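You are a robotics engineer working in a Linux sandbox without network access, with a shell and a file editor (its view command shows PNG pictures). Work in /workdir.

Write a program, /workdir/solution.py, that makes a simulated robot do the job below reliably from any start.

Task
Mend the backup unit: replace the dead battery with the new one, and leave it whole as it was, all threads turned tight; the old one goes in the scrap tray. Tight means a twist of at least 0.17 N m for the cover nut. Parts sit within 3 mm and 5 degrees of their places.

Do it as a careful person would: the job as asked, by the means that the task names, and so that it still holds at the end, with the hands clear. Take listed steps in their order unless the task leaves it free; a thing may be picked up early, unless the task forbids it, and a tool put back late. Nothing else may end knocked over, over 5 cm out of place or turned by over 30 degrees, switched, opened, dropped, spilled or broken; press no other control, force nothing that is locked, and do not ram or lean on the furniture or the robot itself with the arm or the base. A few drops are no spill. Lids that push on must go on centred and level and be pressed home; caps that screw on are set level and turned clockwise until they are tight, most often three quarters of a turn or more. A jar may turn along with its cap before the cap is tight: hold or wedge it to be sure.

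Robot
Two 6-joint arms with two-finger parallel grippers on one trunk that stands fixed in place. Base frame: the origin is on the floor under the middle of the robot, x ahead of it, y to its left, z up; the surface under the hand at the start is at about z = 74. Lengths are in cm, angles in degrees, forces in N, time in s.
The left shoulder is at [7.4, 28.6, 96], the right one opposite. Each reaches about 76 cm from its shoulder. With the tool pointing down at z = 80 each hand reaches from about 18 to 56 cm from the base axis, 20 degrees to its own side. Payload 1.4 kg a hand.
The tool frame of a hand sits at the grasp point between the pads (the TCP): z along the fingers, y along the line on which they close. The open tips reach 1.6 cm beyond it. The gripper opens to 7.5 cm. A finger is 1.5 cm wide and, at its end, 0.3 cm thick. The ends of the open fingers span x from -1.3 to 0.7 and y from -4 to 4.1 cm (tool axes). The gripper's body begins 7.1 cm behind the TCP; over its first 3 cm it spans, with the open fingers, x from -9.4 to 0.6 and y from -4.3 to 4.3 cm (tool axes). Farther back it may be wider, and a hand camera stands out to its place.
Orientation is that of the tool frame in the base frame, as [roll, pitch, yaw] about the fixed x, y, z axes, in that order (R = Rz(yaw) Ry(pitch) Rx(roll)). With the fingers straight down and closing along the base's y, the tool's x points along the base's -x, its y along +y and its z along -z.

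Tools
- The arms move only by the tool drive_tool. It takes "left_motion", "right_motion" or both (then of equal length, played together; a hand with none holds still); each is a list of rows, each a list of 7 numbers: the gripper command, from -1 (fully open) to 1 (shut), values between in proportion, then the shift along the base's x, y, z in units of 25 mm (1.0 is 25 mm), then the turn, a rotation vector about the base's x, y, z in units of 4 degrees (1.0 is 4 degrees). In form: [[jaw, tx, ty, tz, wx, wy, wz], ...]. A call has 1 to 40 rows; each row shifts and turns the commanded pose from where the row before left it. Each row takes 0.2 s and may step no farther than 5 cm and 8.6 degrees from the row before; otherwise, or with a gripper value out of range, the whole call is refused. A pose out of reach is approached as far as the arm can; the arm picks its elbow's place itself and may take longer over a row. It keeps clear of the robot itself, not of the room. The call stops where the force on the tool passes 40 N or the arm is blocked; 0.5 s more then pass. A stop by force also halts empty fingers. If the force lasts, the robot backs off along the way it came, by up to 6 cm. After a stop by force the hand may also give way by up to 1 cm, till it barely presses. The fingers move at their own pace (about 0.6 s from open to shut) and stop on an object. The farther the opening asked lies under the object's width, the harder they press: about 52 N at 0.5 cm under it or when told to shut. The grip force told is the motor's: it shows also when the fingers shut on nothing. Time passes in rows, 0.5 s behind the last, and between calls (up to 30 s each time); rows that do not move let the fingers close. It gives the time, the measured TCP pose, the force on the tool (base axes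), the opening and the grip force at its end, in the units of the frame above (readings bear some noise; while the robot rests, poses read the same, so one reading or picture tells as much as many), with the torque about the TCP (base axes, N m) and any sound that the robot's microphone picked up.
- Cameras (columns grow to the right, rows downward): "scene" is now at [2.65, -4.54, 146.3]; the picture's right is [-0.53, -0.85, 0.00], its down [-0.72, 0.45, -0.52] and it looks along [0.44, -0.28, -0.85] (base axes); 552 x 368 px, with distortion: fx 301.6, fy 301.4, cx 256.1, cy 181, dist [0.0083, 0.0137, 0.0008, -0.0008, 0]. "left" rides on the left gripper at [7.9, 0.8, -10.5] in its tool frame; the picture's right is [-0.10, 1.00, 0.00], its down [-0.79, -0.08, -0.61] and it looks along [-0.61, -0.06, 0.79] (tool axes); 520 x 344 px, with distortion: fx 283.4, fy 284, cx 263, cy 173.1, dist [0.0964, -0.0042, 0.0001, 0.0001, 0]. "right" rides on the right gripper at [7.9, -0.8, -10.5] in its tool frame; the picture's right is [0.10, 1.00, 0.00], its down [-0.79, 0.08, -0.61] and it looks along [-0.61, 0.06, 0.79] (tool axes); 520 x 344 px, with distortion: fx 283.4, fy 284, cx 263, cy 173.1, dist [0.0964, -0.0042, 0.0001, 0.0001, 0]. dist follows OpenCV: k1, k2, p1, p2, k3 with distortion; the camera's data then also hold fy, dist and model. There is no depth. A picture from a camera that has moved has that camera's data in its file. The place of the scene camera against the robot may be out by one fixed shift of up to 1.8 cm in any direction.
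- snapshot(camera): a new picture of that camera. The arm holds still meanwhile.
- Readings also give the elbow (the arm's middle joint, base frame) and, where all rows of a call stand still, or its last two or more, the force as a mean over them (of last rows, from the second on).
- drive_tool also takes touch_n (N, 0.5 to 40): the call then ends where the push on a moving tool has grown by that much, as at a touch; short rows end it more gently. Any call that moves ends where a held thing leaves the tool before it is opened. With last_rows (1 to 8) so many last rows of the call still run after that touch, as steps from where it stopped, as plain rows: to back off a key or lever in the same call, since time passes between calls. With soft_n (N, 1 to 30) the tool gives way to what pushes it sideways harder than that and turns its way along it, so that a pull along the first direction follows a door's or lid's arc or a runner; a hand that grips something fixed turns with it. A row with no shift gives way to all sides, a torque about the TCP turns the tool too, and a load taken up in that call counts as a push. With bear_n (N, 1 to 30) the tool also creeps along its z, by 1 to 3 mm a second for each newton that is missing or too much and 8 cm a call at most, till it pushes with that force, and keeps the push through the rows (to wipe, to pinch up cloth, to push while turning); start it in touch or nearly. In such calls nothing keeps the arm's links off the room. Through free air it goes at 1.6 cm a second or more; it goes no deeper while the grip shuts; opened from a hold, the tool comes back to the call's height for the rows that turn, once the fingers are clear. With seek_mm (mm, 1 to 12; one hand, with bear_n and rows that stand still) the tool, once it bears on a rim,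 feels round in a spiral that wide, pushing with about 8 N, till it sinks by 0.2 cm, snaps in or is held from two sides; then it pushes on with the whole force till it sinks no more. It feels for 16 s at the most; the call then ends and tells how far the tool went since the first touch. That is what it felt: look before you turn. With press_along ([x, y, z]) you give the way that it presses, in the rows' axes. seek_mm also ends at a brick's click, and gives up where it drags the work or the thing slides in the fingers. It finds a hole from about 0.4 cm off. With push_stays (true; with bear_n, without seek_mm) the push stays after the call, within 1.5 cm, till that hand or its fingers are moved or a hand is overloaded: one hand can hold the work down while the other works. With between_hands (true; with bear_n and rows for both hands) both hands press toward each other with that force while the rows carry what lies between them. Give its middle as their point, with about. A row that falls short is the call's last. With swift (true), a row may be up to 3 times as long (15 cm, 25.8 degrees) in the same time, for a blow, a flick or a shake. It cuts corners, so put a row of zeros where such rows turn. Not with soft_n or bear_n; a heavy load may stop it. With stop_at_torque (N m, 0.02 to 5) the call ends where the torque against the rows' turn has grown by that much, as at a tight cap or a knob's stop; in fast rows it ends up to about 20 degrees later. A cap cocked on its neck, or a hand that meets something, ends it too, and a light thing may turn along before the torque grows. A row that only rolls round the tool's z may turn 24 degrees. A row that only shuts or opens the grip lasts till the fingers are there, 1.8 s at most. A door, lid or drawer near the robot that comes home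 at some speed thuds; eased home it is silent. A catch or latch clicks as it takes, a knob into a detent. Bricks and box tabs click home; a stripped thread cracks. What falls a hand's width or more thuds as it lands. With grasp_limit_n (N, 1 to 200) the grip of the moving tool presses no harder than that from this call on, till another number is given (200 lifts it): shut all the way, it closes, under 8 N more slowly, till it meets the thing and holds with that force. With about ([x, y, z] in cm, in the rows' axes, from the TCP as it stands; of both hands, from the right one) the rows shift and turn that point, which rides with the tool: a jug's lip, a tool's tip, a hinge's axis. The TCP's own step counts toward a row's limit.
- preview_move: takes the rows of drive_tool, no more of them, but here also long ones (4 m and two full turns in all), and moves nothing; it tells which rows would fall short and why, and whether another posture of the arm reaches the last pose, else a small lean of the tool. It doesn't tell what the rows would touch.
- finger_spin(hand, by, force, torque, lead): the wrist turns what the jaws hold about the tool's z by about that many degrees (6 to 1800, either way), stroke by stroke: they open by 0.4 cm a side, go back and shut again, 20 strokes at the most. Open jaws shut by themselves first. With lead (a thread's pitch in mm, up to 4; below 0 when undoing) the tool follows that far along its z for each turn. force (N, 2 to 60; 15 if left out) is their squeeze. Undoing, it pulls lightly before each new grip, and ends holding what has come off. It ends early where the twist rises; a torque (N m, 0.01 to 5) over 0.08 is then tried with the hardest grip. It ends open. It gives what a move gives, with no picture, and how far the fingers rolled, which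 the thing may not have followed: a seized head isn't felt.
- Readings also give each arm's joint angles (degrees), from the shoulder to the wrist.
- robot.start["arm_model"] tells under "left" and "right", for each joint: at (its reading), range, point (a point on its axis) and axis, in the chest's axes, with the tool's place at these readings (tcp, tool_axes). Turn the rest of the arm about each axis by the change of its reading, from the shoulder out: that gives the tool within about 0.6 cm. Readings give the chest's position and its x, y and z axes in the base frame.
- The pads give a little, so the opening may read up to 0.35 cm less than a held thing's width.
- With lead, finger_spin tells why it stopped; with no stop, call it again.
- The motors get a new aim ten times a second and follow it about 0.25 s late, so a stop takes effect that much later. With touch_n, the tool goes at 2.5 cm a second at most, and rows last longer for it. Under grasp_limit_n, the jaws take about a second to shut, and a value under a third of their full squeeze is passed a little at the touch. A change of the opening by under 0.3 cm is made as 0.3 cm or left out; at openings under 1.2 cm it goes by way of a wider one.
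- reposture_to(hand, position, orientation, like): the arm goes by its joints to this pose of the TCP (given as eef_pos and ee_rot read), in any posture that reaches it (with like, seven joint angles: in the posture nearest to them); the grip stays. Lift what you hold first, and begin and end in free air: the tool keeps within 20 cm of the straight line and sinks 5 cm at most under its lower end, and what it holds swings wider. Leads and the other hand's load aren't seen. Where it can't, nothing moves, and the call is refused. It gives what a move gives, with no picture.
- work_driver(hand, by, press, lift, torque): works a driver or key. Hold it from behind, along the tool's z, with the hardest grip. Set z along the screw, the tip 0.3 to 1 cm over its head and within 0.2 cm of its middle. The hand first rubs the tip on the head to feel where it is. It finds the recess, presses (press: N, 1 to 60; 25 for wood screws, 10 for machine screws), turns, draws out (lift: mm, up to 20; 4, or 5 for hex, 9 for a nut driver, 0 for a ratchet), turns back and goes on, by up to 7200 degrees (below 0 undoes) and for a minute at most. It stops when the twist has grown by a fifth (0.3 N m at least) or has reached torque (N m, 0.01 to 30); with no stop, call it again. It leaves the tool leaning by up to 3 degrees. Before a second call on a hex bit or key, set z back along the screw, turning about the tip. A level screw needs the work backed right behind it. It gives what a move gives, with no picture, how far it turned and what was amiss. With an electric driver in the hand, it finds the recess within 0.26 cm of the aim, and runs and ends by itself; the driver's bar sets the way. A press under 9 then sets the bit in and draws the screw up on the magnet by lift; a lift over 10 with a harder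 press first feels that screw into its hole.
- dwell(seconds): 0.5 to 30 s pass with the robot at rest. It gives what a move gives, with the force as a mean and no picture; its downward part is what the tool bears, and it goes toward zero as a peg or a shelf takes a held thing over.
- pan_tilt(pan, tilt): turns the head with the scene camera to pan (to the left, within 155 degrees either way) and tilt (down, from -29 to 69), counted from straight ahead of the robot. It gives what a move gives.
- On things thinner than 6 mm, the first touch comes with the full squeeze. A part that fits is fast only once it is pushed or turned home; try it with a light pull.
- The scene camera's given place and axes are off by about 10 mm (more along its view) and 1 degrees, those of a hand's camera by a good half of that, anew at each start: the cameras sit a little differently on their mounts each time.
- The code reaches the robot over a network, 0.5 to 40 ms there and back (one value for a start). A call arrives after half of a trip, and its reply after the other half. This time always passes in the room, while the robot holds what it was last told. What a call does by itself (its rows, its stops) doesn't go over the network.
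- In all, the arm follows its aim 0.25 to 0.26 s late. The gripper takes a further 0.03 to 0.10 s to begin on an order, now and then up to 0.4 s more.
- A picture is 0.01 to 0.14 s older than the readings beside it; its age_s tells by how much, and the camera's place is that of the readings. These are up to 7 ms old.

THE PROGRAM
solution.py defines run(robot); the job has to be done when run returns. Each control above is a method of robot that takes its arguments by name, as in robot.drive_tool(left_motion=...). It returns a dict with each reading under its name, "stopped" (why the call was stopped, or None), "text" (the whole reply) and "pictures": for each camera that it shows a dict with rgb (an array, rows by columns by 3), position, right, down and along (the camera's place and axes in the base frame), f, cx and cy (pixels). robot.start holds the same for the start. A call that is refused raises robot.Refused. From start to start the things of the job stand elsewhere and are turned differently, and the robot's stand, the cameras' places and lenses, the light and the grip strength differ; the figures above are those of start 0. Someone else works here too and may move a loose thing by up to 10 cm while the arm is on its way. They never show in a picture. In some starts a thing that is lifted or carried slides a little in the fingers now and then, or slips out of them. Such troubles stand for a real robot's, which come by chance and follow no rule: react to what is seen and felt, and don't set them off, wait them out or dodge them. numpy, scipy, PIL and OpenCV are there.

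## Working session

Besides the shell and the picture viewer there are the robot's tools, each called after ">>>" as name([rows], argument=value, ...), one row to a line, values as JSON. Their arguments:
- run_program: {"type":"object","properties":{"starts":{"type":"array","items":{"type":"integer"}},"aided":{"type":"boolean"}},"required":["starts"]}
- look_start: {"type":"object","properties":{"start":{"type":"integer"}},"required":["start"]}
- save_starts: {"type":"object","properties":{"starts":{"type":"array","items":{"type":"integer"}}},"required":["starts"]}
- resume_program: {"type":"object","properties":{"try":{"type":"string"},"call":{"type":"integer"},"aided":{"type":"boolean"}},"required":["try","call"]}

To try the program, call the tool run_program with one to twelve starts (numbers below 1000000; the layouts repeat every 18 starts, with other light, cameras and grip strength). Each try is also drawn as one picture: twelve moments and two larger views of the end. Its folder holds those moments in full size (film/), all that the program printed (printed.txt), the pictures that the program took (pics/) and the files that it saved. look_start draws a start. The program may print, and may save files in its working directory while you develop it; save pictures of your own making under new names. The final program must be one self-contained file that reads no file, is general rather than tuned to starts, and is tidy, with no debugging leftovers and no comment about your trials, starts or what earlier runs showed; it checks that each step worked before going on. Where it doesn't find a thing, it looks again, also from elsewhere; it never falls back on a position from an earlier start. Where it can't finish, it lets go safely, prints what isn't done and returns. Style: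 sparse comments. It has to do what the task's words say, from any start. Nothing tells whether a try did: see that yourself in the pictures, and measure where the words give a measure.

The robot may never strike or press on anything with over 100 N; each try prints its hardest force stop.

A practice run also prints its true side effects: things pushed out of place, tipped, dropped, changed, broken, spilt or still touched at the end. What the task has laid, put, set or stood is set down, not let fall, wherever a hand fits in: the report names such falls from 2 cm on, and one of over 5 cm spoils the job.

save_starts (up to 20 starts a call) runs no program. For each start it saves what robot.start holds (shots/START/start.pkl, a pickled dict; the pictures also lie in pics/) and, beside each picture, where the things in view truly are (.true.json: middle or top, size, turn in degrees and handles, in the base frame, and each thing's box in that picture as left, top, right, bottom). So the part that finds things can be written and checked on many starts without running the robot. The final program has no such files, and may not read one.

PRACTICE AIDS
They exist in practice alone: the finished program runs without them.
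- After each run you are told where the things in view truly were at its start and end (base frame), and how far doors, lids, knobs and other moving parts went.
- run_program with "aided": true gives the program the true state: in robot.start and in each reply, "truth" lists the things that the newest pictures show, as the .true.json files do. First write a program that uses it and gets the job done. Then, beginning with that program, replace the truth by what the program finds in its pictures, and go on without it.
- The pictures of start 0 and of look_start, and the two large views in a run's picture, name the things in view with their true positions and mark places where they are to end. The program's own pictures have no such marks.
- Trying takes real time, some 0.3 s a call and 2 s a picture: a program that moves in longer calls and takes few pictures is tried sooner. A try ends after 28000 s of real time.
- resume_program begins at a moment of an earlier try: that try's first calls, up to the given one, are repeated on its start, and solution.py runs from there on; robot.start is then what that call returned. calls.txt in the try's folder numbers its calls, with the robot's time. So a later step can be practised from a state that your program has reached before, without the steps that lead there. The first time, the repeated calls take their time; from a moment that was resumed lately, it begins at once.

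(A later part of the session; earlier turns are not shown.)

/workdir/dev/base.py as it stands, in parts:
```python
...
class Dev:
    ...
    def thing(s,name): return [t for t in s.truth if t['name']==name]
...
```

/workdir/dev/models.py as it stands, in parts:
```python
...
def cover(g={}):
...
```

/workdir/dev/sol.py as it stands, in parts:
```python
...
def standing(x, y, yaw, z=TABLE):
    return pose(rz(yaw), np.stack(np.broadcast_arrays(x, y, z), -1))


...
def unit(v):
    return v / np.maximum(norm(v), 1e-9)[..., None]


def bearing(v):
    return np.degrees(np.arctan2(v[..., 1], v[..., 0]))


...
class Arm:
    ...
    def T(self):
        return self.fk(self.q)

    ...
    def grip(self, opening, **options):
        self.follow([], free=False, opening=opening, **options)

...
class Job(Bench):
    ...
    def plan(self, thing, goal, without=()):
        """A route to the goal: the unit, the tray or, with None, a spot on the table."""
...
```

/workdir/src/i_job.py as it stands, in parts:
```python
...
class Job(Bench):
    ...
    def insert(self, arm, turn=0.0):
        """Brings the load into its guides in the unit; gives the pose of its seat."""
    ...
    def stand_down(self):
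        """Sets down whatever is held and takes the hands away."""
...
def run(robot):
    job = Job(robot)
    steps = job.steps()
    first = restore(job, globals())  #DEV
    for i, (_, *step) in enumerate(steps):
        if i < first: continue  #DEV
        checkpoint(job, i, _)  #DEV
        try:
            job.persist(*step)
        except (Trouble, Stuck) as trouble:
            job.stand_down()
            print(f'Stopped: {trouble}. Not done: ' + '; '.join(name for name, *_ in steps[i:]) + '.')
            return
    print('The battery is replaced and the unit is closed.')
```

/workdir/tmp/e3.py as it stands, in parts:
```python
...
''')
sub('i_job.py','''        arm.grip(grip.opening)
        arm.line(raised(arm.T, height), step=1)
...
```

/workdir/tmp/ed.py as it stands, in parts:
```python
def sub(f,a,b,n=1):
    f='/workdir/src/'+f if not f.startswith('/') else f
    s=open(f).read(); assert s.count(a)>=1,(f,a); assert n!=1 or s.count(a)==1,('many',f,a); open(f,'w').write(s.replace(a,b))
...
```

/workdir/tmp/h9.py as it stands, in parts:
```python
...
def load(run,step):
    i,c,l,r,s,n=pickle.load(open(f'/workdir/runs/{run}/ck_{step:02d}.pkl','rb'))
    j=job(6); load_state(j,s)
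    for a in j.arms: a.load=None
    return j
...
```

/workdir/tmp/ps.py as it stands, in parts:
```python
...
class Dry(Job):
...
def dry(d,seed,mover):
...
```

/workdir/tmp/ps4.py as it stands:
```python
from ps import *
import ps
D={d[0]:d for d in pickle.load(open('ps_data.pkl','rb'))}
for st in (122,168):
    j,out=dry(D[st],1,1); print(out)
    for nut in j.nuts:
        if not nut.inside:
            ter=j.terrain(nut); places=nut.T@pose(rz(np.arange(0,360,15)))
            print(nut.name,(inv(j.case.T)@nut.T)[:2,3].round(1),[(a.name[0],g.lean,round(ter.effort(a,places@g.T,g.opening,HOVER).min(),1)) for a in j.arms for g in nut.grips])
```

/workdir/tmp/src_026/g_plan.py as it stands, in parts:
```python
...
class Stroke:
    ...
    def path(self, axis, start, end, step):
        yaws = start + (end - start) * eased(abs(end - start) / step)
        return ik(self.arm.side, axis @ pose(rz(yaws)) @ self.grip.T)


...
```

```bash
cd /workdir/tmp; sed -i 's/ter=j.terrain(nut);/ter=j.terrain(nut,berth=NARROW_BERTH);/; s/round(ter.effort(a,places@g.T,g.opening,HOVER).min(),1)/float(round(ter.effort(a,places@g.T,g.opening,HOVER).min(),1))/' ps4.py; OMP_NUM_THREADS=1 python ps4.py; cat ../src/e_ground.py; grep -n "HAND\b" ../src/*.py | head
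```

```text
FAIL tighten the left nut: no arm can turn the left nut MOVED left nut [59. 32.] -28
left nut [-14.2  -2. ] [('l', 0, 6.0), ('l', 8, inf), ('l', 15, inf), ('l', 22, inf), ('l', 30, inf), ('l', 38, inf), ('r', 0, inf), ('r', 8, inf), ('r', 15, inf), ('r', 22, inf), ('r', 30, inf), ('r', 38, inf)]
right nut [-18.4 -11.1] [('l', 0, 1.2), ('l', 8, 0.9), ('l', 15, 0.7), ('l', 22, 0.5), ('l', 30, 0.5), ('l', 38, 0.5), ('r', 0, inf), ('r', 8, inf), ('r', 15, inf), ('r', 22, inf), ('r', 30, inf), ('r', 38, inf)]
FAIL tighten the right nut: no arm can turn the right nut MOVED right nut [50. 32.] 65
right nut [-5.1 -9.1] [('l', 0, inf), ('l', 8, inf), ('l', 15, inf), ('l', 22, inf), ('l', 30, inf), ('l', 38, inf), ('r', 0, inf), ('r', 8, inf), ('r', 15, inf), ('r', 22, inf), ('r', 30, inf), ('r', 38, inf)]
# ---------------------------------------------------------------- the ground and what stands on it

CELL = 0.5
XS, YS = np.arange(0, 115, CELL), np.arange(-85, 85, CELL)
# Log red and blue over green of the mat, the bench and wood, against the unit's cover.
SURFACE_TINTS = [((-0.255, -0.04), 0.08), ((-0.005, 0.03), 0.06), ((0.165, -0.29), 0.085)]


def cells(P):
    return (np.round((P[..., 0] - XS[0]) / CELL).astype(int).clip(0, len(XS) - 1),
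            np.round((P[..., 1] - YS[0]) / CELL).astype(int).clip(0, len(YS) - 1))


def paint(layer, points, value):
    cv2.fillConvexPoly(layer, cv2.convexHull(np.transpose(cells(points)[::-1]).astype('i4')), float(value))


def grown(layer, radius):
    size = 2 * round(radius / CELL) + 1
    return cv2.dilate(layer, cv2.getStructuringElement(cv2.MORPH_ELLIPSE, (size, size)))


def depth_in(mask):
    return cv2.distanceTransform(mask.astype('u1'), cv2.DIST_L2, 5) * CELL


def heights(placed):
    layer = np.zeros((len(XS), len(YS)), 'f4')
    for corners in sorted((b for shape, T in placed for b in apply(T, shape.blocks())), key=lambda b: b[:, 2].max()):
        paint(layer, corners, corners[:, 2].max() - TABLE)
    return layer


def closed(mask, radius):
    return depth_in(depth_in(~mask) <= radius) > radius


def bare_ground(view, case, placed):
    """Where the picture shows bare table top, and how high the unknown things behind it may be."""
    def covered(points):
        eye, layer = view.camera[:3, 3], np.zeros(shown.shape, 'u1')
        for P in points:
            paint(layer, np.vstack([P[P[:, 2] < TABLE + 12], eye + (P - eye) * (eye[2] - TABLE) / (eye[2] - P[:, 2:])]), 1)
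        return grown(layer, 1.5) > 0

    colour, shown = view.flat(XS, YS, TABLE)
    colour = cv2.GaussianBlur(colour, (0, 0), 0.8)
    known = covered([apply(T, shape.blocks().reshape(-1, 3)) for shape, T in placed])
    plain = (norm(np.dstack(np.gradient(colour, axis=(0, 1)))) < 0.08) & shown & ~known
    blank = np.transpose(combos(np.r_[-9:-4, 5:10], np.arange(-1.5, 2.1, 0.5), [COVER_TOP]))
    colour -= np.median(sample(view.log, view.project(apply(inv(view.camera) @ case, blank))[None])[0], 0)
    tint = cv2.GaussianBlur(colour[..., ::2] - colour[..., 1:2], (0, 0), 1.5)
    mat, bench, wood = (plain & (norm(tint - t) < spread) for t, spread in SURFACE_TINTS)
    bench &= colour[..., 1] > -0.35
    # Paper looks like the bench: keep only wide stretches, and keep off the rim of what lies behind them.
    bench, wood = (~closed(~(closed(m, 1.1) | known), 3.4) for m in (bench, wood))
    bare = closed(mat | bench | wood | known, 2.1)
    labels = cv2.connectedComponents(bare.astype('u1'))[1]
    bare &= np.isin(labels, labels[known])
    if (bare & ~known).sum() * CELL ** 2 < 500:
        raise Trouble('the bench is not seen')
    grid = np.stack(np.meshgrid(XS, YS, indexing='ij'), -1)
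    behind = np.any([bare[cells(grid * k)] for k in np.arange(0.3, 0.95, 0.02)], 0)
    clutter = behind & shown & ~bare
    clutter |= bench & ~known & (depth_in(depth_in(clutter) < 3) < 6.5)
    return bare & ~clutter, np.minimum(1.4 * depth_in(clutter), 27)


def hand_points():
    """Points on the outside of the gripper's body, the camera and the wrist, in tool axes."""
    body = np.transpose(combos(np.linspace(-9.4, 0.6, 6), np.linspace(-4.3, 4.3, 5), (-7.1, -10)))
    camera = [(x, y, z) for x, z in ((6.3, -10), (7.9, -10), (9.7, -11.2), (10.3, -12.6)) for y in (-2.2, 0, 2.2)]
    bracket = np.transpose(combos((2, 4), (-1.5, 1.5), (-12,)))
    angle, z = combos(np.radians(range(0, 360, 45)), (-14, -18, -22, -26))
    return np.vstack([body, camera, bracket, np.c_[4.5 * np.cos(angle) - 4.4, 4.5 * np.sin(angle), z]])


def finger_points(width):
    return np.vstack([np.linspace(a, b, 3, False) for side in (-1, 1) for v in [finger(side, width)]
                      for a, b in zip(v[:6], v[1:7])])


def hand_with_fingers(width):
    return np.vstack([HAND, finger_points(width)])


def clearance(layer, T, points):
    """Least height of the points, carried by each pose T, over the layer."""
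    P = apply(T.astype('f4'), points)
    return (P[..., 2] - TABLE - layer[cells(P)]).min(-1)


HAND = hand_points()


../src/e_ground.py:84:    return np.vstack([HAND, finger_points(width)])
../src/e_ground.py:93:HAND = hand_points()
../src/g_plan.py:37:        clear, fingers = clearance(self.wide, T, HAND), clearance(self.tight, T, finger_points(opening + 1))
../src/g_plan.py:39:        cost[cost < np.inf] += 2 * (clearance(self.wider, T[cost < np.inf], HAND) < 0)
```

```bash
cd /workdir/tmp; (OMP_NUM_THREADS=1 nohup sh -c 'python ps.py 1 1 0/1 > ps_m1b.txt 2>&1; python ps.py 3 1 0/1 > ps_m3b.txt 2>&1' >/dev/null 2>&1 &); (OMP_NUM_THREADS=1 nohup sh -c 'python ps.py 5 0 0/1 > ps_m0b.txt 2>&1; python ps.py 2 1 0/1 > ps_m2b.txt 2>&1' > /dev/null 2>&1 &); sleep 5; cat ../src/c_vision.py
```

```text
# ---------------------------------------------------------------- shapes and their outlines

class Shape:
    """Coloured boxes and upright cylinders, with sample points along their edges."""

    def __init__(self, origin=(0, 0, 0), step=0.3):
        self.origin, self.step = np.array(origin, float), step
        self.boxes, self.cylinders = np.zeros((0, 9), 'f4'), np.zeros((0, 8), 'f4')
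        self.edges = np.zeros((0, 11))  # point, direction, outward, rounding, weight

    def _edge(self, a, b, outward, rounding, weight, step):
        n = max(1, round(norm(b - a) / (step or self.step)))
        rows = [[*(a + u * (b - a)), *unit(b - a), *outward, rounding, weight] for u in (np.arange(n) + 0.5) / n]
        self.edges = np.vstack([self.edges, rows])

    def box(self, x, y, z, colour, rounding=0.0, weight=1.0, step=None):
        low, high = np.sort([x, y, z]).T - self.origin
        self.boxes = np.vstack([self.boxes, [*low, *high, *colour]]).astype('f4')
        thin = high - low < 0.05
        for k, si, sj in itertools.product(range(3), (-1, 1), (-1, 1)):
            i, j = (k + 1) % 3, (k + 2) % 3
            if not weight or thin[k] or (thin[i] and si < 0) or (thin[j] and sj < 0):
                continue
            outward = np.zeros(3)
            outward[i], outward[j] = si, sj
            a = (low + high) / 2 + outward * ((high - low) / 2 - rounding)
            b = a.copy()
            a[k], b[k] = low[k] + rounding, high[k] - rounding
            self._edge(a, b, outward, rounding, weight, step)
        return self

    def cylinder(self, x, y, radius, z, colour, weight=1.0, step=None):
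        low, high = np.array([[x, y, z[0]], [x, y, z[1]]]) - self.origin
        self.cylinders = np.vstack([self.cylinders, [*low[:2], radius, low[2], high[2], *colour]]).astype('f4')
        if weight:
            tall = z[1] - z[0] > 0.05
            spokes = rz(np.linspace(0, 360, max(10, int(6.3 * radius / (step or self.step))), False))
            for centre in (low, high) if tall else (high,):
                rows = [[*(centre + radius * R[:, 0]), *R[:, 1], *R[:, 0], 0, weight] for R in spokes]
                self.edges = np.vstack([self.edges, rows])
            for a, b in ((low, high), (high, low)) if tall else ():
                self._edge(a, b, np.zeros(3), radius, weight, step)
        return self

    def plus(self, other, shift):
        both = Shape()
        both.boxes = np.vstack([self.boxes, other.boxes + [*shift, *shift, 0, 0, 0]]).astype('f4')
        both.cylinders = np.vstack([self.cylinders,
                                    other.cylinders + [*shift[:2], 0, shift[2], shift[2], 0, 0, 0]]).astype('f4')
        both.edges = np.vstack([self.edges, other.edges + [*shift, *np.zeros(8)]])
        return both

    def blocks(self):
        """The eight corners of a box round each piece."""
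        bounds = [b[:6].reshape(2, 3).T for b in self.boxes]
        bounds += [[(x - r, x + r), (y - r, y + r), (z0, z1)] for x, y, r, z0, z1 in self.cylinders[:, :5]]
        return np.array([list(itertools.product(*b)) for b in bounds], float)

    def cast(self, eye, rays):
        """Depth, colour and face number of what each ray meets first."""
        rays, eye = np.where(np.abs(rays) < 1e-7, 1e-7, rays).astype('f4'), eye.astype('f4')
        B, C = self.boxes, self.cylinders
        ends = [((B[:, i] - eye[i]) / rays[:, i, None], (B[:, 3 + i] - eye[i]) / rays[:, i, None]) for i in range(3)]
        near = np.array([np.minimum(*e) for e in ends])
        box_in, box_out = near.max(0), np.min([np.maximum(*e) for e in ends], 0)
        dx, dy = eye[0] - C[:, 0], eye[1] - C[:, 1]
        a, b = (rays[:, :2] ** 2).sum(1)[:, None], rays[:, :1] * dx + rays[:, 1:2] * dy
        root = np.sqrt(np.maximum(b * b - a * (dx * dx + dy * dy - C[:, 2] ** 2), 0))
        z0, z1 = (C[:, 3] - eye[2]) / rays[:, 2:], (C[:, 4] - eye[2]) / rays[:, 2:]
        wall, cap = (-b - root) / a, np.minimum(z0, z1)
        enter = np.hstack([box_in, np.maximum(wall, cap)])
        leave = np.hstack([box_out, np.minimum((root - b) / a, np.maximum(z0, z1))])
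        enter[(enter >= leave) | (enter < 0)] = np.inf
        rows, first = np.arange(len(rays)), enter.argmin(1)
        depth = enter[rows, first]
        axis = np.hstack([(near[1] == box_in) + 2 * (near[2] == box_in), 2 * (cap > wall)])[rows, first].clip(0, 2)
        colour = np.vstack([B[:, 6:], C[:, 5:]])[first] * np.where(axis == 2, 1, 0.7)[:, None]
        colour[np.isinf(depth)] = np.nan
        return depth, colour, np.where(np.isinf(depth), -1, 3 * first + axis)


def cast(scene, rays):
    """Casts rays from the origin on a list of (shape, pose); faces of the first shape are under 3000."""
    depth, colour, face = np.full(len(rays), 1e4), np.full((len(rays), 3), np.nan), np.full(len(rays), -1)
    for i, (shape, T) in enumerate(scene):
        d, c, f = shape.cast(inv(T)[:3, 3], rays @ T[:3, :3])
        m = d < depth
        depth[m], colour[m], face[m] = d[m], c[m], f[m] + 3000 * i
    return depth, colour, face


def sample(image, uv):
    uv = uv.astype('f4')
    return cv2.remap(image, uv[..., 0], uv[..., 1], cv2.INTER_LINEAR, borderMode=cv2.BORDER_REPLICATE)


class Outline:
    """Edge points of a shape, with their direction, outward normal and the colour step across them."""

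    def __init__(self, points, along, outward, step, weight):
        self.points, self.along, self.outward, self.step, self.weight = points, along, outward, step, weight
        self.known = np.abs(step).sum(1) > 0


class Match:
    def __init__(self, T, fit, count):
        self.T, self.fit, self.count = T, fit, count


class View:
    """A picture and the pose of its camera. Public methods take poses in the base frame."""

    def __init__(self, picture):
        self.picture = picture
        self.camera = pose(np.array([picture['right'], picture['down'], picture['along']]).T, picture['position'])
        rgb = picture['rgb'].astype('f4')
        self.smooth, self.log = cv2.GaussianBlur(rgb, (0, 0), 0.7), np.log(rgb + 15)
        self.hidden = np.zeros(rgb.shape[:2], bool)

    def project(self, P):
        p = self.picture
        z = np.maximum(P[..., 2], 1e-3)
        x, y = np.clip(P[..., 0] / z, -2, 2), np.clip(P[..., 1] / z, -2, 2)
        k1, k2, p1, p2, k3 = p['dist']
        r = np.minimum(x * x + y * y, 4)
        g = 1 + r * (k1 + r * (k2 + r * k3))
        return np.stack([(x * g + 2 * p1 * x * y + p2 * (r + 2 * x * x)) * p['f'] + p['cx'],
                         (y * g + p1 * (r + 2 * y * y) + 2 * p2 * x * y) * p['fy'] + p['cy']], -1)

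    def shows(self, uv):
        rows, columns = self.hidden.shape
        u, v = np.moveaxis(np.round(uv).astype(int), -1, 0)
        inside = (u > 3) & (u < columns - 4) & (v > 3) & (v < rows - 4)
        return inside & ~self.hidden[v.clip(0, rows - 1), u.clip(0, columns - 1)]

    def _outline(self, scene, frame):
        shape, T = scene[0]
        E, R = shape.edges, T[:3, :3]
        P, along, outward = apply(T, E[:, :3]), E[:, 3:6] @ R.T, E[:, 6:9] @ R.T
        N = unit(np.cross(P, along))
        facing = (N * outward).sum(1)
        N[facing < 0] *= -1
        corner, rim = np.abs(E[:, 6:9]).sum(1) > 1.9, np.abs(facing) >= 0.999
        P = P + np.where((corner & ~rim)[:, None], unit(outward), N) * E[:, 9:10]
        seen = (P[:, 2] > 2) & self.shows(self.project(P)) & (np.abs((unit(P) * along).sum(1)) < 0.97)
        P, N, E, blunt = P[seen], N[seen], E[seen], (corner & rim)[seen]
        distance = norm(P)
        offset = N * (0.7 * distance / self.picture['f'] + 0.45 * E[:, 9] * blunt)[:, None]
        (d0, c0, f0), (d1, c1, f1) = cast(scene, unit(P - offset)), cast(scene, unit(P + offset))
        room = 0.25 + E[:, 9] + 0.008 * distance
        own = np.where(d0 < d1, f0, f1) < 3000
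        keep = (f0 != f1) & (np.abs(np.minimum(d0, d1) - distance) < room)
        keep &= own | (np.abs(np.maximum(d0, d1) - distance) < room)
        keep &= (f0 % 3 != f1 % 3) | (np.abs(d0 - d1) > 0.3) | (c0 != c1).any(1)
        step = c1 - c0
        for inner, outer, sign in ((c0, c1, 1), (c1, c0, -1)):
            hue, open_air = inner - inner.mean(1, keepdims=True), np.isnan(outer[:, 0])
            step[open_air & (inner.max(1) < 90)] = 60 * sign
            vivid = open_air & (hue.max(1) > 40)
            step[vivid] = -sign * hue[vivid]
        step = np.nan_to_num(step)
        faint = norm(step) < 25
        step[faint] = 0
        weight = E[:, 10] * np.where(faint, 0.4, 1)
        along, R = E[keep, 3:6] @ R.T, frame[:3, :3]
        return Outline(apply(inv(frame), P[keep]), along @ R, N[keep] @ R, unit(step[keep]), weight[keep])

    def _normals(self, outline, T):
        uv = self.project(apply(T, outline.points))
        t = unit(self.project(apply(T, outline.points + 0.02 * outline.along)) - uv)
        n = np.c_[-t[:, 1], t[:, 0]]
        out = self.project(apply(T, outline.points + 0.02 * outline.outward)) - uv
        return uv, n * np.sign((out * n).sum(1))[:, None]

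    def _edges(self, outline, T, reach):
        """The picture's edge next to each outline point, its normal and how sure it is."""
        uv, n = self._normals(outline, T)
        s = np.arange(-reach - 0.5, reach + 0.75, 0.5)
        across = uv[:, None] + s[None, :, None] * n[:, None]
        values = sum(sample(self.smooth, across + k * (n[:, None, ::-1] * [1, -1])) for k in (-1, 0, 1)) / 3
        g, s = values[:, 2:] - values[:, :-2], s[1:-1]
        g = np.where(outline.known[:, None], (g * outline.step[:, None]).sum(2), norm(g))
        peak = np.pad((g[:, 1:-1] >= g[:, :-2]) & (g[:, 1:-1] > g[:, 2:]), ((0, 0), (1, 1)))
        score = peak * np.sqrt(np.maximum(g, 0)) * np.exp(-(s / reach) ** 2)
        rows, j = np.arange(len(g)), score.argmax(1).clip(1, len(s) - 2)
        a, b, c = g[rows, j - 1], g[rows, j], g[rows, j + 1]
        at = s[j] + 0.5 * np.clip((a - c) / np.minimum(2 * (a - 2 * b + c), -1e-6), -1, 1)
        return uv + at[:, None] * n, n, outline.weight * (score.max(1) > 0) * np.clip((b - 2) / 10, 0, 1)

    def _gradients(self, outline, T, n):
        """How far each outline point moves along n in the picture for a small twist of T."""
        P = apply(T, outline.points)
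        uv = self.project(P)
        G = np.stack([((self.project(P + 1e-3 * e) - uv) * n).sum(1) * 1e3 for e in T[:3, :3].T], 1)
        return uv, np.c_[G, np.radians(np.cross(outline.points, G))]

    def _scores(self, outline, Ts, width):
        """How well each of the poses Ts puts the outline on colour steps of the expected kind."""
        image = cv2.GaussianBlur(np.sqrt(self.smooth + 10), (0, 0), width / 2)
        k = np.linspace(0, len(outline.points) - 1, min(160, len(outline.points))).astype(int)
        n, uv = self._normals(outline, Ts[0])[1][k], self.project(apply(Ts, outline.points[k]))
        step = sample(image, uv + width * n) - sample(image, uv - width * n)
        g = np.where(outline.known[k], (step * outline.step[k]).sum(2), 0.5 * norm(step))
        return (np.tanh(g / 2.5) * self.shows(uv)) @ outline.weight[k] / outline.weight[k].sum()

    def _anneal(self, outline_at, prior, spread):
        """Promising poses round the prior, drawn at random and judged in ever sharper pictures."""
        random = np.random.default_rng(0)
        X = np.vstack([np.zeros(6), 1.3 * spread * random.normal(size=(1500, 6))])
        outline = outline_at(prior)
        if len(outline.points) < 8:
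            return []
        J = self._gradients(outline, prior, self._normals(outline, prior)[1])[1] * spread
        H, found = J.T @ J / len(J), []
        for width in np.geomspace(np.clip(np.sqrt(np.trace(H)) / 3, 2.5, 11), 1.2, 6):
            score = self._scores(outline, prior @ twist(X), width) - 0.003 * ((X / spread) ** 2).sum(1)
            X = X[np.argsort(-score)[:25]]
            found.append(prior @ twist(X[0]))
            outline = max(outline_at(found[-1]), outline, key=lambda o: len(o.points) >= 8)
            scatter = np.linalg.inv(H / (0.45 * width) ** 2 + 4 * np.eye(6))
            X = np.vstack([X, np.repeat(X, 24, 0) + spread * random.multivariate_normal(np.zeros(6), scatter, 600)])
        return found[1::2]

    def _refine(self, outline_at, T, prior, spread, reaches):
        W = np.diag(1 / np.array([*spread, 0.2]) ** 2)
        for i, reach in enumerate(reaches):
            if i in (0, len(reaches) - 2):
                outline = outline_at(T)
            if len(outline.points) < 8:
                return Match(T, 0, 0)
            at, n, sure = self._edges(outline, T, reach)
            dark, bleed = np.sign(outline.step.sum(1)), 0
            for _ in range(3):
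                uv, J = self._gradients(outline, T, n)
                J, r = np.c_[J, dark], ((at - uv) * n).sum(1)
                w = sure / (1 + ((r - bleed * dark) / (0.25 * reach)) ** 2) ** 2
                x = np.linalg.solve(J.T @ (J * w[:, None]) + W, J.T @ (w * r) - W @ [*untwist(inv(prior) @ T), 0])
                T, bleed = T @ twist(x), x[6]
        match = Match(T, sure @ (np.abs(r - bleed * dark) < 1) / outline.weight.sum(), len(r))
        match.marks, match.r, match.sure = (uv, w > .3 * outline.weight), r - bleed * dark, sure  #DEV
        return match

    def track(self, shape, T, spread, others=(), frame=None):
        """Fits the shape's pose near T. The spread is that of shifts and turns in the frame."""
        to_camera, spread = inv(self.camera), np.array(spread, float)
        frame = T if frame is None else frame
        prior, inner = to_camera @ frame, inv(frame) @ T
        others = [(s, to_camera @ U) for s, U in others]

        def outline_at(U):
            return self._outline([(shape, U @ inner)] + others, U)

        def merit(match):
            return match.fit * min(1, match.count / 40) - 0.004 * ((untwist(inv(prior) @ match.T) / spread) ** 2).sum()

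        starts = [prior, *self._anneal(outline_at, prior, spread)]
        match = max((self._refine(outline_at, start, prior, spread, (5, 3, 2, 2)) for start in starts), key=merit)
        match.T = self.camera @ match.T @ inner
        self.marks = getattr(self, 'marks', []) + [getattr(match, 'marks', ([], []))]  #DEV
        return match

    def flat(self, xs, ys, z):
        """The picture's log colours on a level grid, and where it has any."""
        x, y = np.meshgrid(xs, ys, indexing='ij')
        uv = self.project(apply(inv(self.camera), np.stack([x, y, 0 * x + z], -1)))
        return sample(self.log, uv), self.shows(uv)

    def likeness(self, shape, T, others=(), alone=False):
        """How well the picture's colours agree with the shape's, 1 at best; alone: beyond what the others explain."""
        scene = [(s, inv(self.camera) @ U) for s, U in [(shape, T), *others]]
        P = apply(scene[0][1], shape.blocks().reshape(-1, 3))
        P = P[:, :2] / np.maximum(P[:, 2:], 1)
        low, high = np.maximum(P.min(0), -1), np.minimum(P.max(0), 1)
        x, y = np.meshgrid(*np.linspace(low - 0.12 * (high - low), high + 0.12 * (high - low), 60).T)
        rays = unit(np.stack([x, y, 0 * x + 1], -1))
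        _, colour, face = cast(scene, rays.reshape(-1, 3))
        uv = self.project(rays)
        use = cv2.dilate(((face >= 0) & (face < 3000)).reshape(60, 60).astype('u1'), np.ones((9, 9))) > 0
        use &= self.shows(uv)
        if use.sum() < 200:
            return 0.0

        def agreement(colour):
            a, b = expected(colour[use.ravel()]), sample(self.log, uv)[use]
            a, b = a - a.mean(0), b - b.mean(0)
            return 2 * (a * b).sum() / ((a * a).sum() + (b * b).sum() + 1e-6)

        without = max(0, agreement(cast(scene[1:], rays.reshape(-1, 3))[1])) if alone else 0
        return (agreement(colour) - without) / (1 - without)

    def search(self, shape, centre, radius, rest, avoid, others, doubt):
        """Looks for the shape within radius of centre; gives its pose and a score.

        rest is its pose over the table, doubt the spread of that in height and tilt."""
        corners = apply(rest, shape.blocks().reshape(-1, 3))
        half = 1.15 * norm(corners[:, :2]).max() + 0.5
        cell, top = max(half / 32, radius / 220), TABLE + np.percentile(corners[:, 2], 70)
        small, large = (np.arange(-n, n + 1) * cell for n in (int(half / cell), int((half + radius) / cell)))
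        image, shown = self.flat(centre[0] + large, centre[1] + large, top)
        if shown.sum() < 50:
            return None, 0.0
        image = np.where(shown[..., None], image - np.median(image[shown], 0), 0).astype('f4')
        x, y = combos(small, small)
        eye = self.camera[:3, 3]
        rays = unit(np.c_[x + centre[0], y + centre[1], 0 * x + top] - eye)
        yaws, scores = np.arange(0, 360, 8 if half > 3 else 360), []
        for yaw in yaws:
            colour = cast([(shape, pose(p=-eye) @ standing(*centre[:2], yaw) @ rest)], rays)[1]
            colour = colour.reshape(len(small), len(small), 3)
            use = cv2.dilate(np.isfinite(colour[..., 0]).astype('f4'), np.ones((7, 7)))
            a = cv2.GaussianBlur(expected(colour), (0, 0), 0.7)
            a = (a - a[use > 0].mean(0)) * use[..., None]
            sums = [cv2.matchTemplate(c, use, cv2.TM_CCORR) for c in (*cv2.split(image), (image ** 2).sum(2))]
            variance = sums[3] - sum(s * s for s in sums[:3]) / use.sum()
            scores.append(2 * cv2.matchTemplate(image, a, cv2.TM_CCORR) / (variance + (a * a).sum()))
        scores, found = np.array(scores), []
        places = centre[:2] + (np.indices(scores[0].shape).transpose(1, 2, 0) - len(scores[0]) // 2) * cell
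        scores[:, norm(places - centre[:2]) > radius] = -1
        for place in avoid:
            scores[:, norm(places - place[:2]) < 2.5] = -1
        for _ in range(9 if half > 3 else 3):
            k, i, j = np.unravel_index(scores.argmax(), scores.shape)
            alike = np.cos(np.radians(yaws - yaws[k])) > 0.6
            scores[alike[:, None, None] & (norm(places - places[i, j]) < 0.66 * half)] = -1
            match = self.track(shape, standing(*places[i, j], yaws[k]) @ rest, (2 * cell, 2 * cell, *doubt, 5), others)
            score = self.likeness(shape, match.T, others, True) * min(1, 0.5 + match.fit)
            found.append((match.T, score + max(match.fit - 0.7, 0) * (match.count > 60)))
        return max(found, key=lambda f: f[1])

    def fit_fingers(self, width, given):
        """The tool's pose in the camera, from the outline of the fingers."""
        steps = np.arange(-1.75, 1.8, 0.25)
        Ts = np.concatenate([[given], given @ pose(p=np.transpose(combos(steps, steps, steps)))])
        start = Ts[self._scores(finger_outline(width, given), Ts, 4).argmax()]
        return self._refine(lambda T: finger_outline(width, T), start, given, (3, 3, 3, 1.2, 1.2, 1.2),
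                            (10, 8, 6, 4, 3, 2, 2))

    def hide(self, solids):
        """Marks what lies behind these convex sets of points as not shown."""
        mask = np.zeros(self.hidden.shape, 'u1')
        for points in solids:
            uv = self.project(apply(inv(self.camera), points))
            cv2.fillConvexPoly(mask, cv2.convexHull(np.round(uv).astype('i4')), 1)
        self.hidden |= mask > 0

    def filled(self, other):
        """This view with its hidden parts taken from another picture of the same camera."""
        view = View({**self.picture, 'rgb': np.where(self.hidden[..., None], other.picture['rgb'], self.picture['rgb'])})
        view.camera, view.hidden = self.camera, self.hidden & other.hidden
        return view

    def hide_fingers(self, width, mount):
        mask = np.zeros(self.hidden.shape, 'u1')
        patches = [[[0.6, -6.5, -6.25], [0.6, 0, -6.25], [0.6, 6.5, -6.25], [0, 5, -9.5], [0, -5, -9.5]]]
        for side in (-1, 1):
            v, y = finger(side, width), side * width / 2
            patches += [[*v, [-7, y, -6]], [*v[3:8], [0.6, y, -6.5]]]
        for patch in patches:
            cv2.fillPoly(mask, [np.round(self.project(apply(mount, patch))).astype('i4')], 1)
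        self.hidden = cv2.dilate(mask, np.ones((7, 7), 'u1')) > 0


def expected(colour):
    return np.log(np.where(np.isnan(colour), [120, 140, 125], colour) + 15).astype('f4')


def finger(side, width):
    profile = np.array([[-5.72, 0.275, -4.22], [-1.755, 0.005, 0.15], [-0.49, 0.005, 1.56], [0.535, 0.015, 1.575],
                        [0.6, 0.265, 1.595], [0.61, 0.76, -1.165], [0.64, 2.325, -4.995], [0.7, 2.55, -6.4],
                        [0.3, 2.6, -7.3], [-3, 2.6, -7.3]])
    return (profile + [0, width / 2, 0]) * [1, side, 1]


def finger_outline(width, mount):
    eye, rows = inv(mount)[:3, 3], []
    for side in (-1, 1):
        v = finger(side, width)
        for i, (n, a, b) in enumerate([(14, 0.25, 1), (12, 0, 1), (5, 0, 1), (2, 0, 1), (12, 0, 1), (18, 0, 0.85)]):
            if i >= 3 or eye[1] * side < width / 2 - 0.3:
                along = unit(v[i + 1] - v[i])
                for u in a + (b - a) * (np.arange(n) + 0.5) / n:
                    p = v[i] + u * (v[i + 1] - v[i])
                    rows.append([p, along, -side * unit(np.cross(p - eye, along)), unit(np.ones(3))])
    return Outline(*np.swapaxes(rows, 0, 1), np.ones(len(rows)))
```

```bash
cd /workdir/tmp; sleep 570; wc -l ps_m1b.txt ps_m0b.txt; grep -h FAIL ps_m1b.txt ps_m0b.txt | cut -c1-220
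```

```text
  51 ps_m1b.txt
  59 ps_m0b.txt
 110 total
21 3 legs 9 drags 1 leans 30 15 30 40 32 24 20 48 20 t13 FAIL fit the contact bridge: there is no way to move the contact bridge MOVED contact bridge [76.  7.] -90
32 14 legs 12 drags 2 leans 55 30 15 40 32 16 20 20 40 48 55 20 t21 FAIL fit the contact bridge: there is no way to move the contact bridge MOVED contact bridge [71. 23.] -104
122 14 legs 12 drags 2 leans 55 30 15 40 40 24 20 55 20 24 40 40 t12 FAIL tighten the left nut: no arm can turn the left nut MOVED left nut [59. 32.] -28
```

```bash
cd /workdir/tmp; sleep 575; wc -l ps_m?b.txt; grep FAIL ps_m?b.txt | cut -c1-220
```

```text
   77 ps_m0b.txt
   77 ps_m1b.txt
   33 ps_m2b.txt
   24 ps_m3b.txt
  211 total
ps_m1b.txt:21 3 legs 9 drags 1 leans 30 15 30 40 32 24 20 48 20 t13 FAIL fit the contact bridge: there is no way to move the contact bridge MOVED contact bridge [76.  7.] -90
ps_m1b.txt:32 14 legs 12 drags 2 leans 55 30 15 40 32 16 20 20 40 48 55 20 t21 FAIL fit the contact bridge: there is no way to move the contact bridge MOVED contact bridge [71. 23.] -104
ps_m1b.txt:122 14 legs 12 drags 2 leans 55 30 15 40 40 24 20 55 20 24 40 40 t12 FAIL tighten the left nut: no arm can turn the left nut MOVED left nut [59. 32.] -28
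ps_m1b.txt:168 6 legs 12 drags 0 leans 60 30 15 48 24 16 20 10 20 16 24 48 t9 FAIL tighten the right nut: no arm can turn the right nut MOVED right nut [50. 32.] 65
ps_m2b.txt:38 2 legs 9 drags 0 leans 40 15 15 24 24 8 20 10 8 t8 FAIL fit the clamp bar: there is no way to move the clamp bar MOVED clamp bar [63. 25.] -89
ps_m2b.txt:42 6 legs 11 drags 0 leans 60 30 15 48 24 16 40 20 20 16 24 t12 FAIL fit the cover: there is no way to move the cover MOVED cover [75. 43.] 179
ps_m2b.txt:104 14 legs 9 drags 2 leans 55 30 15 40 40 24 20 55 20 t13 FAIL fit the contact bridge: there is no way to move the contact bridge MOVED contact bridge [75. 16.] -122
ps_m3b.txt:18 0 legs 8 drags 0 leans 38 15 24 32 8 10 10 8 t3 FAIL fit the clamp bar: there is no way to move the clamp bar MOVED clamp bar [50.  4.] -165
ps_m3b.txt:32 14 legs 11 drags 2 leans 60 30 15 40 32 16 20 55 20 16 32 t12 FAIL fit the cover: there is no way to move the cover MOVED cover [69. 53.] -31
```

```bash
cd /workdir; for d in runs/0[4-6]*; do [ -f $d/log.txt ] && grep -B1 "TROUBLE the .* is not where\|TROUBLE the .* has moved" $d/log.txt | grep -v DROPPED | grep " see " | sed 's/.* see //; s/ [0-9.]* fit.*err / err /' | awk -v d=$(basename $d) '{print d, $0}' | head -3; done | cut -c1-110 | head -50
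```

```text
041_start105 new battery err [ 0.83  0.08 -0.04  3.62]
041_start105 contact bridge err [ 0.01 -0.91  0.16  0.47]
041_start105 contact bridge err [-0.05 -0.9   0.17  0.3 ]
048_start68 new battery err [  1.25   2.27  -0.32 -11.3 ]
048_start68 new battery err [ -0.77  -0.06   1.55 170.31]
048_start68 new battery err [ -0.68  -0.05   1.54 170.48]
057_start116 new battery err [0.81 7.18 0.16 4.  ]
057_start116 new battery err [0.62 0.59 1.67 0.96]
057_start125 new battery err [-1.17  0.65  0.73  1.93]
057_start125 new battery err [-12.17  -5.38   3.31 -96.99]
058_start116 new battery err [ 1.4   7.96 -0.08  2.66]
061_start140 left nut err [ -0.03  -0.11   0.49 153.5 ]
061_start140 left nut err [ -0.32   0.42   0.51 155.86]
061_start141 new battery err [ 1.41 -2.66  1.9  -1.06]
064_start143 clamp bar err [-0.03 -1.01  0.28 -0.42]
064_start146 new battery err [ 0.87  6.75 -0.24  3.68]
064_start149 dead battery err [ 0.14 -0.16 -0.15 -0.21]
064_start150 new battery err [-2.08 -9.11  1.37  4.45]
066_start161 dead battery err [ -0.3    3.58  -0.07 -13.76]
068_start160 new battery err [ 0.25 -0.04  0.16  0.63]
069_start173 dead battery err [ 2.77  6.33  1.07 -5.34]
```

```bash
cd /workdir/tmp; pkill -f "ps.py" ; sleep 1; pkill -f "ps.py"; cat > ps5.py <<'E'
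from ps import *
import ps
D=pickle.load(open('ps_data.pkl','rb'))
old=Dry.make_way
def mw(s,thing,goal):
    t=time.time(); r=old(s,thing,goal); print('   make_way',thing.name,r,'t%.1f'%(time.time()-t)); return r
Dry.make_way=mw
oldmove=Dry.move
def move(s,thing,goal=None):
    if thing is s.bridge and goal is s.case and not getattr(s,'done',0):
        s.done=1
        leg=s.plan(thing,goal)[0]; T=thing.T@leg.grip.T
        back=unit(-T[:3,2]*[1,1,0]); p=thing.T[:3,3]+back*13
        s.cover.T=standing(p[0],p[1],bearing(back)+90)
    return oldmove(s,thing,goal)
Dry.move=move
for d in D[:8]:
    j,out=dry(d,0,0); print(d[0],out)
E
OMP_NUM_THREADS=1 python ps5.py
```

```text
18 
19 
   make_way contact bridge True t0.3
21 
22 
   make_way contact bridge True t0.4
23 
25 
28 
30 
```

```bash
cd /workdir; python - <<'E'
import sys; sys.path.insert(0,'tmp')
from ed import sub
sub('i_job.py',"""        except (Trouble, Stuck) as trouble:
            job.stand_down()
""","""        except Exception as trouble:
            import traceback; traceback.print_exc()  #DEV
            job.stand_down()
""")
E
python build.py final; cp solution.py tmp/final_cand.py; python - <<'E'
import ast,re,collections
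src=open('/workdir/solution.py').read(); t=ast.parse(src)
names=collections.Counter(re.findall(r'[A-Za-z_]\w*',src))
for n in ast.walk(t):
    if isinstance(n,(ast.FunctionDef,ast.ClassDef)) and names[n.name]<2: print('unused def',n.name)
    if isinstance(n,ast.Name) and isinstance(n.ctx,ast.Store) and names[n.id]<2: print('unused name',n.id,n.lineno)
    if isinstance(n,ast.Attribute) and isinstance(n.ctx,ast.Store) and names[n.attr]<2: print('unused attr',n.attr,n.lineno)
for f in ast.walk(t):
    if isinstance(f,ast.FunctionDef):
        st={n.id for n in ast.walk(f) if isinstance(n,ast.Name) and isinstance(n.ctx,ast.Store)}|{a.arg for a in f.args.args}
        ld={n.id for n in ast.walk(f) if isinstance(n,ast.Name) and isinstance(n.ctx,ast.Load)}
        u=st-ld-{'_','self'}
        if u: print(f.name,u)
print([ (i+1,len(l)) for i,l in enumerate(src.splitlines()) if len(l)>120])
print(re.findall(r'.*(?:DEV|log\(\'|keep_|truth|open\().*',src))
print(*[l.strip() for l in src.splitlines() if '#' in l],sep='\n')
E
```

```text
2088 lines
[(215, 124), (565, 121), (749, 121), (805, 123), (962, 123), (971, 122), (1163, 123), (1255, 121), (1440, 122), (1525, 128), (1544, 125), (1545, 123), (1857, 122), (1982, 122)]
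[]
# ---------------------------------------------------------------- geometry
# ---------------------------------------------------------------- kinematics
# The first joint's range is cut short where the upper arm would come up against the trunk.
# ---------------------------------------------------------------- shapes and their outlines
self.edges = np.zeros((0, 11))  # point, direction, outward, rounding, weight
# ---------------------------------------------------------------- the parts
# The unit's frame: origin on the table under its middle, x along it, its label towards -y.
self.seat, self.rest = pose(p=seat), rest  # its pose in the unit, and when lying on a table
self.lift, self.entry = lift, entry  # heights over the seat: clear of its guides, meeting them
self.inside, self.astray = False, False  # astray: it has fallen and may lie anyhow
# ---------------------------------------------------------------- the ground and what stands on it
# Log red and blue over green of the mat, the bench and wood, against the unit's cover.
# Paper looks like the bench: keep only wide stretches, and keep off the rim of what lies behind them.
# ---------------------------------------------------------------- the arms
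FRICTION = np.array([0.23, 0.88, 0.58, 0.5, 0.45, 0.32])  # how far a motor trails its command
PLAY = np.array([0.16, 0.07, 0.03, 0.07, 0.08, 0.08])  # how far a link trails its motor
STIFFNESS = np.repeat([146, 18], 3)  # N cm per degree
MOST_LEAD = 8.8  # with the command much farther from the tool, the arm counts as blocked
self.lag = np.r_[np.zeros(6), FRICTION]  # the error of the commanded pose, and the joints' friction
# ---------------------------------------------------------------- planning
if not relay:  # what is put aside should not lie at arm's length
moves = np.array([move for move in moves if abs(move[1]) < 3.7])  # more might tip it over
costs += 1.5 * unit(moves)[:, :1] ** 4  # lengthwise it slides less easily
# ---------------------------------------------------------------- moving about the bench and looking
if thing is self.bar and T[:2, 0] @ thing.T[:2, 0] < 0:  # it looks the same both ways
# The errors turn the hand by degrees, but shift the fingertips little.
# ---------------------------------------------------------------- handling the parts
TIGHT = 0.4  # N m as read, well over what the job asks plus the joints' friction
slid = ()  # the directions in which a drag has failed
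if grip.skew and arm.width < grip.width + 0.15:  # the pads have turned it square to them
if grip.roll:  # the lower finger lies under it
blind = fitting and thing is self.cover  # the cover in the hand hides the unit
if leg.grip.skew:  # how it has come to lie in the hand calls for a new plan
if arm.T[2, 3] < start[2, 3] - 0.9:  # a fingertip that leans on the mat catches in it
```

```bash
cd /workdir; grep " do \| wrench " runs/069_start176/log.txt | tail -22 | cut -c1-150; python - <<'E'
import re,glob,numpy as np
for d in sorted(glob.glob('/workdir/runs/069*')):
    t=open(d+'/log.txt').read().split('=== STEP')
    out=[]
    for s in t:
        if 'tighten' in s[:30]:
            do=[float(re.findall(r'\[([^\]]*)\]',l)[2].split()[2]) for l in s.splitlines() if ' do ' in l]
            w=[float(re.findall(r'\[([^\]]*)\]',l)[0].split()[2]) for l in s.splitlines() if ' wrench ' in l]
            out.append('free %.2f..%.2f final %.2f'%(min(do[:-1]),max(do[:-1]),w[-1]))
    print(d[-3:],out)
E
awk 'length>120{print FILENAME": "$0}' src/*.py | grep -v '#DEV'
```

```text
583 960 wrench 9 6.78 [-0.08 -0.14  0.35] 2.16
584 962 wrench 12 9.49 [-0.14  0.01  0.34] 2.16
585 964 wrench 15 12.50 [ 0.1  -0.09  0.4 ] 2.16
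586 965 wrench 18 15.19 [ 0.04 -0.08  0.48] 2.16
609 995 do 0 False False [-0.01 -0.02 -0.03  0.04 -0.11 -0.  ] [-5.3  0.5  3.1] [0.16 0.03 0.09] 2.28
614 1006 do 74.76 False False [-0.02 -0.01 -0.08 -0.17  0.12 -0.  ] [-6.   1.1  2.1] [ 0.13 -0.05  0.04] 2.16
619 1017 do 224.45 False False [-0.02 -0.   -0.08  0.13 -0.07 -0.  ] [-8.   1.6  1.9] [ 0.08 -0.11  0.05] 2.24
624 1028 do 374.46 False False [-0.01 -0.12 -0.12 -0.17  0.08 -0.  ] [-2.6  1.   2. ] [ 0.05 -0.13  0.07] 2.28
629 1037 do 524.27 False False [-0.01 -0.03 -0.06  0.23 -0.24 -0.  ] [-6.4  1.7  2.1] [ 0.05 -0.08  0.08] 2.16
634 1048 do 674.10 False False [-0.02 -0.06 -0.11  0.04 -0.13 -0.  ] [-7.9  1.7  1.6] [ 0.09 -0.15  0.05] 2.24
639 1058 do 823.95 False False [-0.04 -0.2  -0.09 -0.34 -0.39  0.  ] [ 2.8 -0.2  2.6] [0.03 0.07 0.07] 2.28
644 1070 do 973.37 False False [ 0.01  0.06 -0.13  0.62  0.01 -0.  ] [-5.7  2.3  1.6] [-0.11 -0.39  0.08] 2.16
649 1080 do 1123.08 False False [ 0.02  0.04 -0.12  0.49 -0.37 -0.  ] [-2.9  1.7  2. ] [ 0.03 -0.1   0.1 ] 2.24
654 1092 do 1272.84 False False [-0.   -0.06 -0.12  0.32 -0.24 -0.  ] [-2.1  0.4  1.9] [ 0.07 -0.05  0.1 ] 2.28
659 1102 do 1422.57 False False [-0.04 -0.12 -0.04  0.3  -0.33 -0.  ] [-0.4 -0.8  2.2] [0.15 0.12 0.04] 2.16
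664 1112 do 1572.27 False False [ 0.01  0.06 -0.09  0.43 -0.24 -0.  ] [-7.7  1.   0.3] [0.09 0.05 0.06] 2.24
669 1123 do 1721.86 False False [ 0.01 -0.01 -0.11  0.49 -0.23 -0.  ] [-5.4  2.   1.9] [ 0.07 -0.04  0.06] 2.28
674 1134 do 1871.70 False False [ 0.01 -0.07 -0.11  0.43 -0.45 -0.  ] [-5.3  2.   1. ] [0.23 0.11 0.07] 2.16
679 1145 do 2021.29 False False [-0.05 -0.17 -0.15  0.14 -0.32 -0.  ] [-3.7  1.   1.9] [ 0.08 -0.31  0.11] 2.16
684 1154 do 2170.78 True False [ 0.04 -0.19  0.    0.33 -0.65  0.  ] [-8.   3.9 -3.8] [ 0.01 -0.29 -0.04] 2.14
689 1159 wrench 3 0.69 [ 0.44 -0.11  0.38] 2.24
690 1161 wrench 6 3.63 [0.26 0.01 0.44] 2.24
170 ['free 0.03..0.14 final 0.52', 'free 0.04..0.15 final 0.61']
171 ['free 0.06..0.14 final 0.51', 'free 0.00..0.12 final 0.44']
172 ['free 0.00..0.14 final 0.49', 'free -0.01..0.15 final 0.44']
173 ['free 0.01..0.11 final 0.48', 'free 0.01..0.12 final 0.44']
174 ['free 0.07..0.14 final 0.49', 'free -0.03..0.12 final 0.45']
175 ['free 0.06..0.14 final 0.46', 'free 0.04..0.14 final 0.41']
176 ['free 0.01..0.13 final 0.48', 'free 0.04..0.11 final 0.44']
177 ['free 0.06..0.12 final 0.52', 'free 0.06..0.16 final 0.50']
178 ['free 0.01..0.12 final 0.42', 'free 0.02..0.12 final 0.53']
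179 ['free 0.03..0.13 final 0.48', 'free 0.04..0.11 final 0.47']
180 ['free 0.05..0.15 final 0.45', 'free 0.04..0.15 final 0.43']
181 ['free -0.07..0.15 final 0.56', 'free 0.04..0.12 final 0.53']
src/a_geometry.py:     rows = np.maximum(np.abs(np.diff(corners, axis=0)).max(1) / 7, norm(np.diff(fk(side, corners)[:, :3, 3], axis=0)) / 3.5)
src/c_vision.py:         view = View({**self.picture, 'rgb': np.where(self.hidden[..., None], other.picture['rgb'], self.picture['rgb'])})
src/d_parts.py:     grips = [Grip((0, 0, 3.6), yaw, lean, 3.55, cost) for yaw, cost in ((90, 0), (270, 3)) for lean in range(-24, 57, 8)]
src/e_ground.py:             paint(layer, np.vstack([P[P[:, 2] < TABLE + 12], eye + (P - eye) * (eye[2] - TABLE) / (eye[2] - P[:, 2:])]), 1)
src/f_arm.py:         """Goes through joint angles, pushing down and pulling along with these forces if met. Free moves teach the lag."""
src/f_arm.py:             self.aim_q = np.where(go, q - self.offset + self.heading * PLAY + self._rubbing(q) * self.lag[6:], self.aim_q)
src/g_plan.py:         return np.array([ground.effort(arm, places @ (grip.tipped @ grip.T), grip.opening, *limits) for arm, grip in ways])
src/g_plan.py:         longer = [(cost + more, first or drag, drag[-1]) for (cost, first, place), arm in itertools.product(chains, arms)
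src/h_bench.py:         yaw, lean, d = combos(np.arange(-180, 180, 15), np.arange(-20, most_lean + 1, 10), distance + np.arange(0, 30, 3))
src/h_bench.py:         poses = [view.track(thing.shape, T, (1, 1, 1, 8, 8, 8), others, T @ pose(p=2 * UP)).T for view in views for T in jammed]
src/h_bench.py:         steep = [(arm, T) for arm in self.nearest(centre) for T in self.viewpoints(arm, np.r_[centre[:2], TABLE], 22, 3, 20)]
src/h_bench.py:         any_way = [(arm, T) for arm in self.nearest(centre) for T in self.viewpoints(arm, np.r_[centre[:2], TABLE], 22, 3)]
src/i_job.py:             route = plan_route(self.arms, terrain, thing, goals, costs, seated, goal is not None, arm and (arm, arm.hold))
src/i_job.py:                 if (arm.T[2, 3] > start + 0.3 or turned > 5.5 * 360) and all(arm.pulls(end, height) for height in (1, 2)):
```

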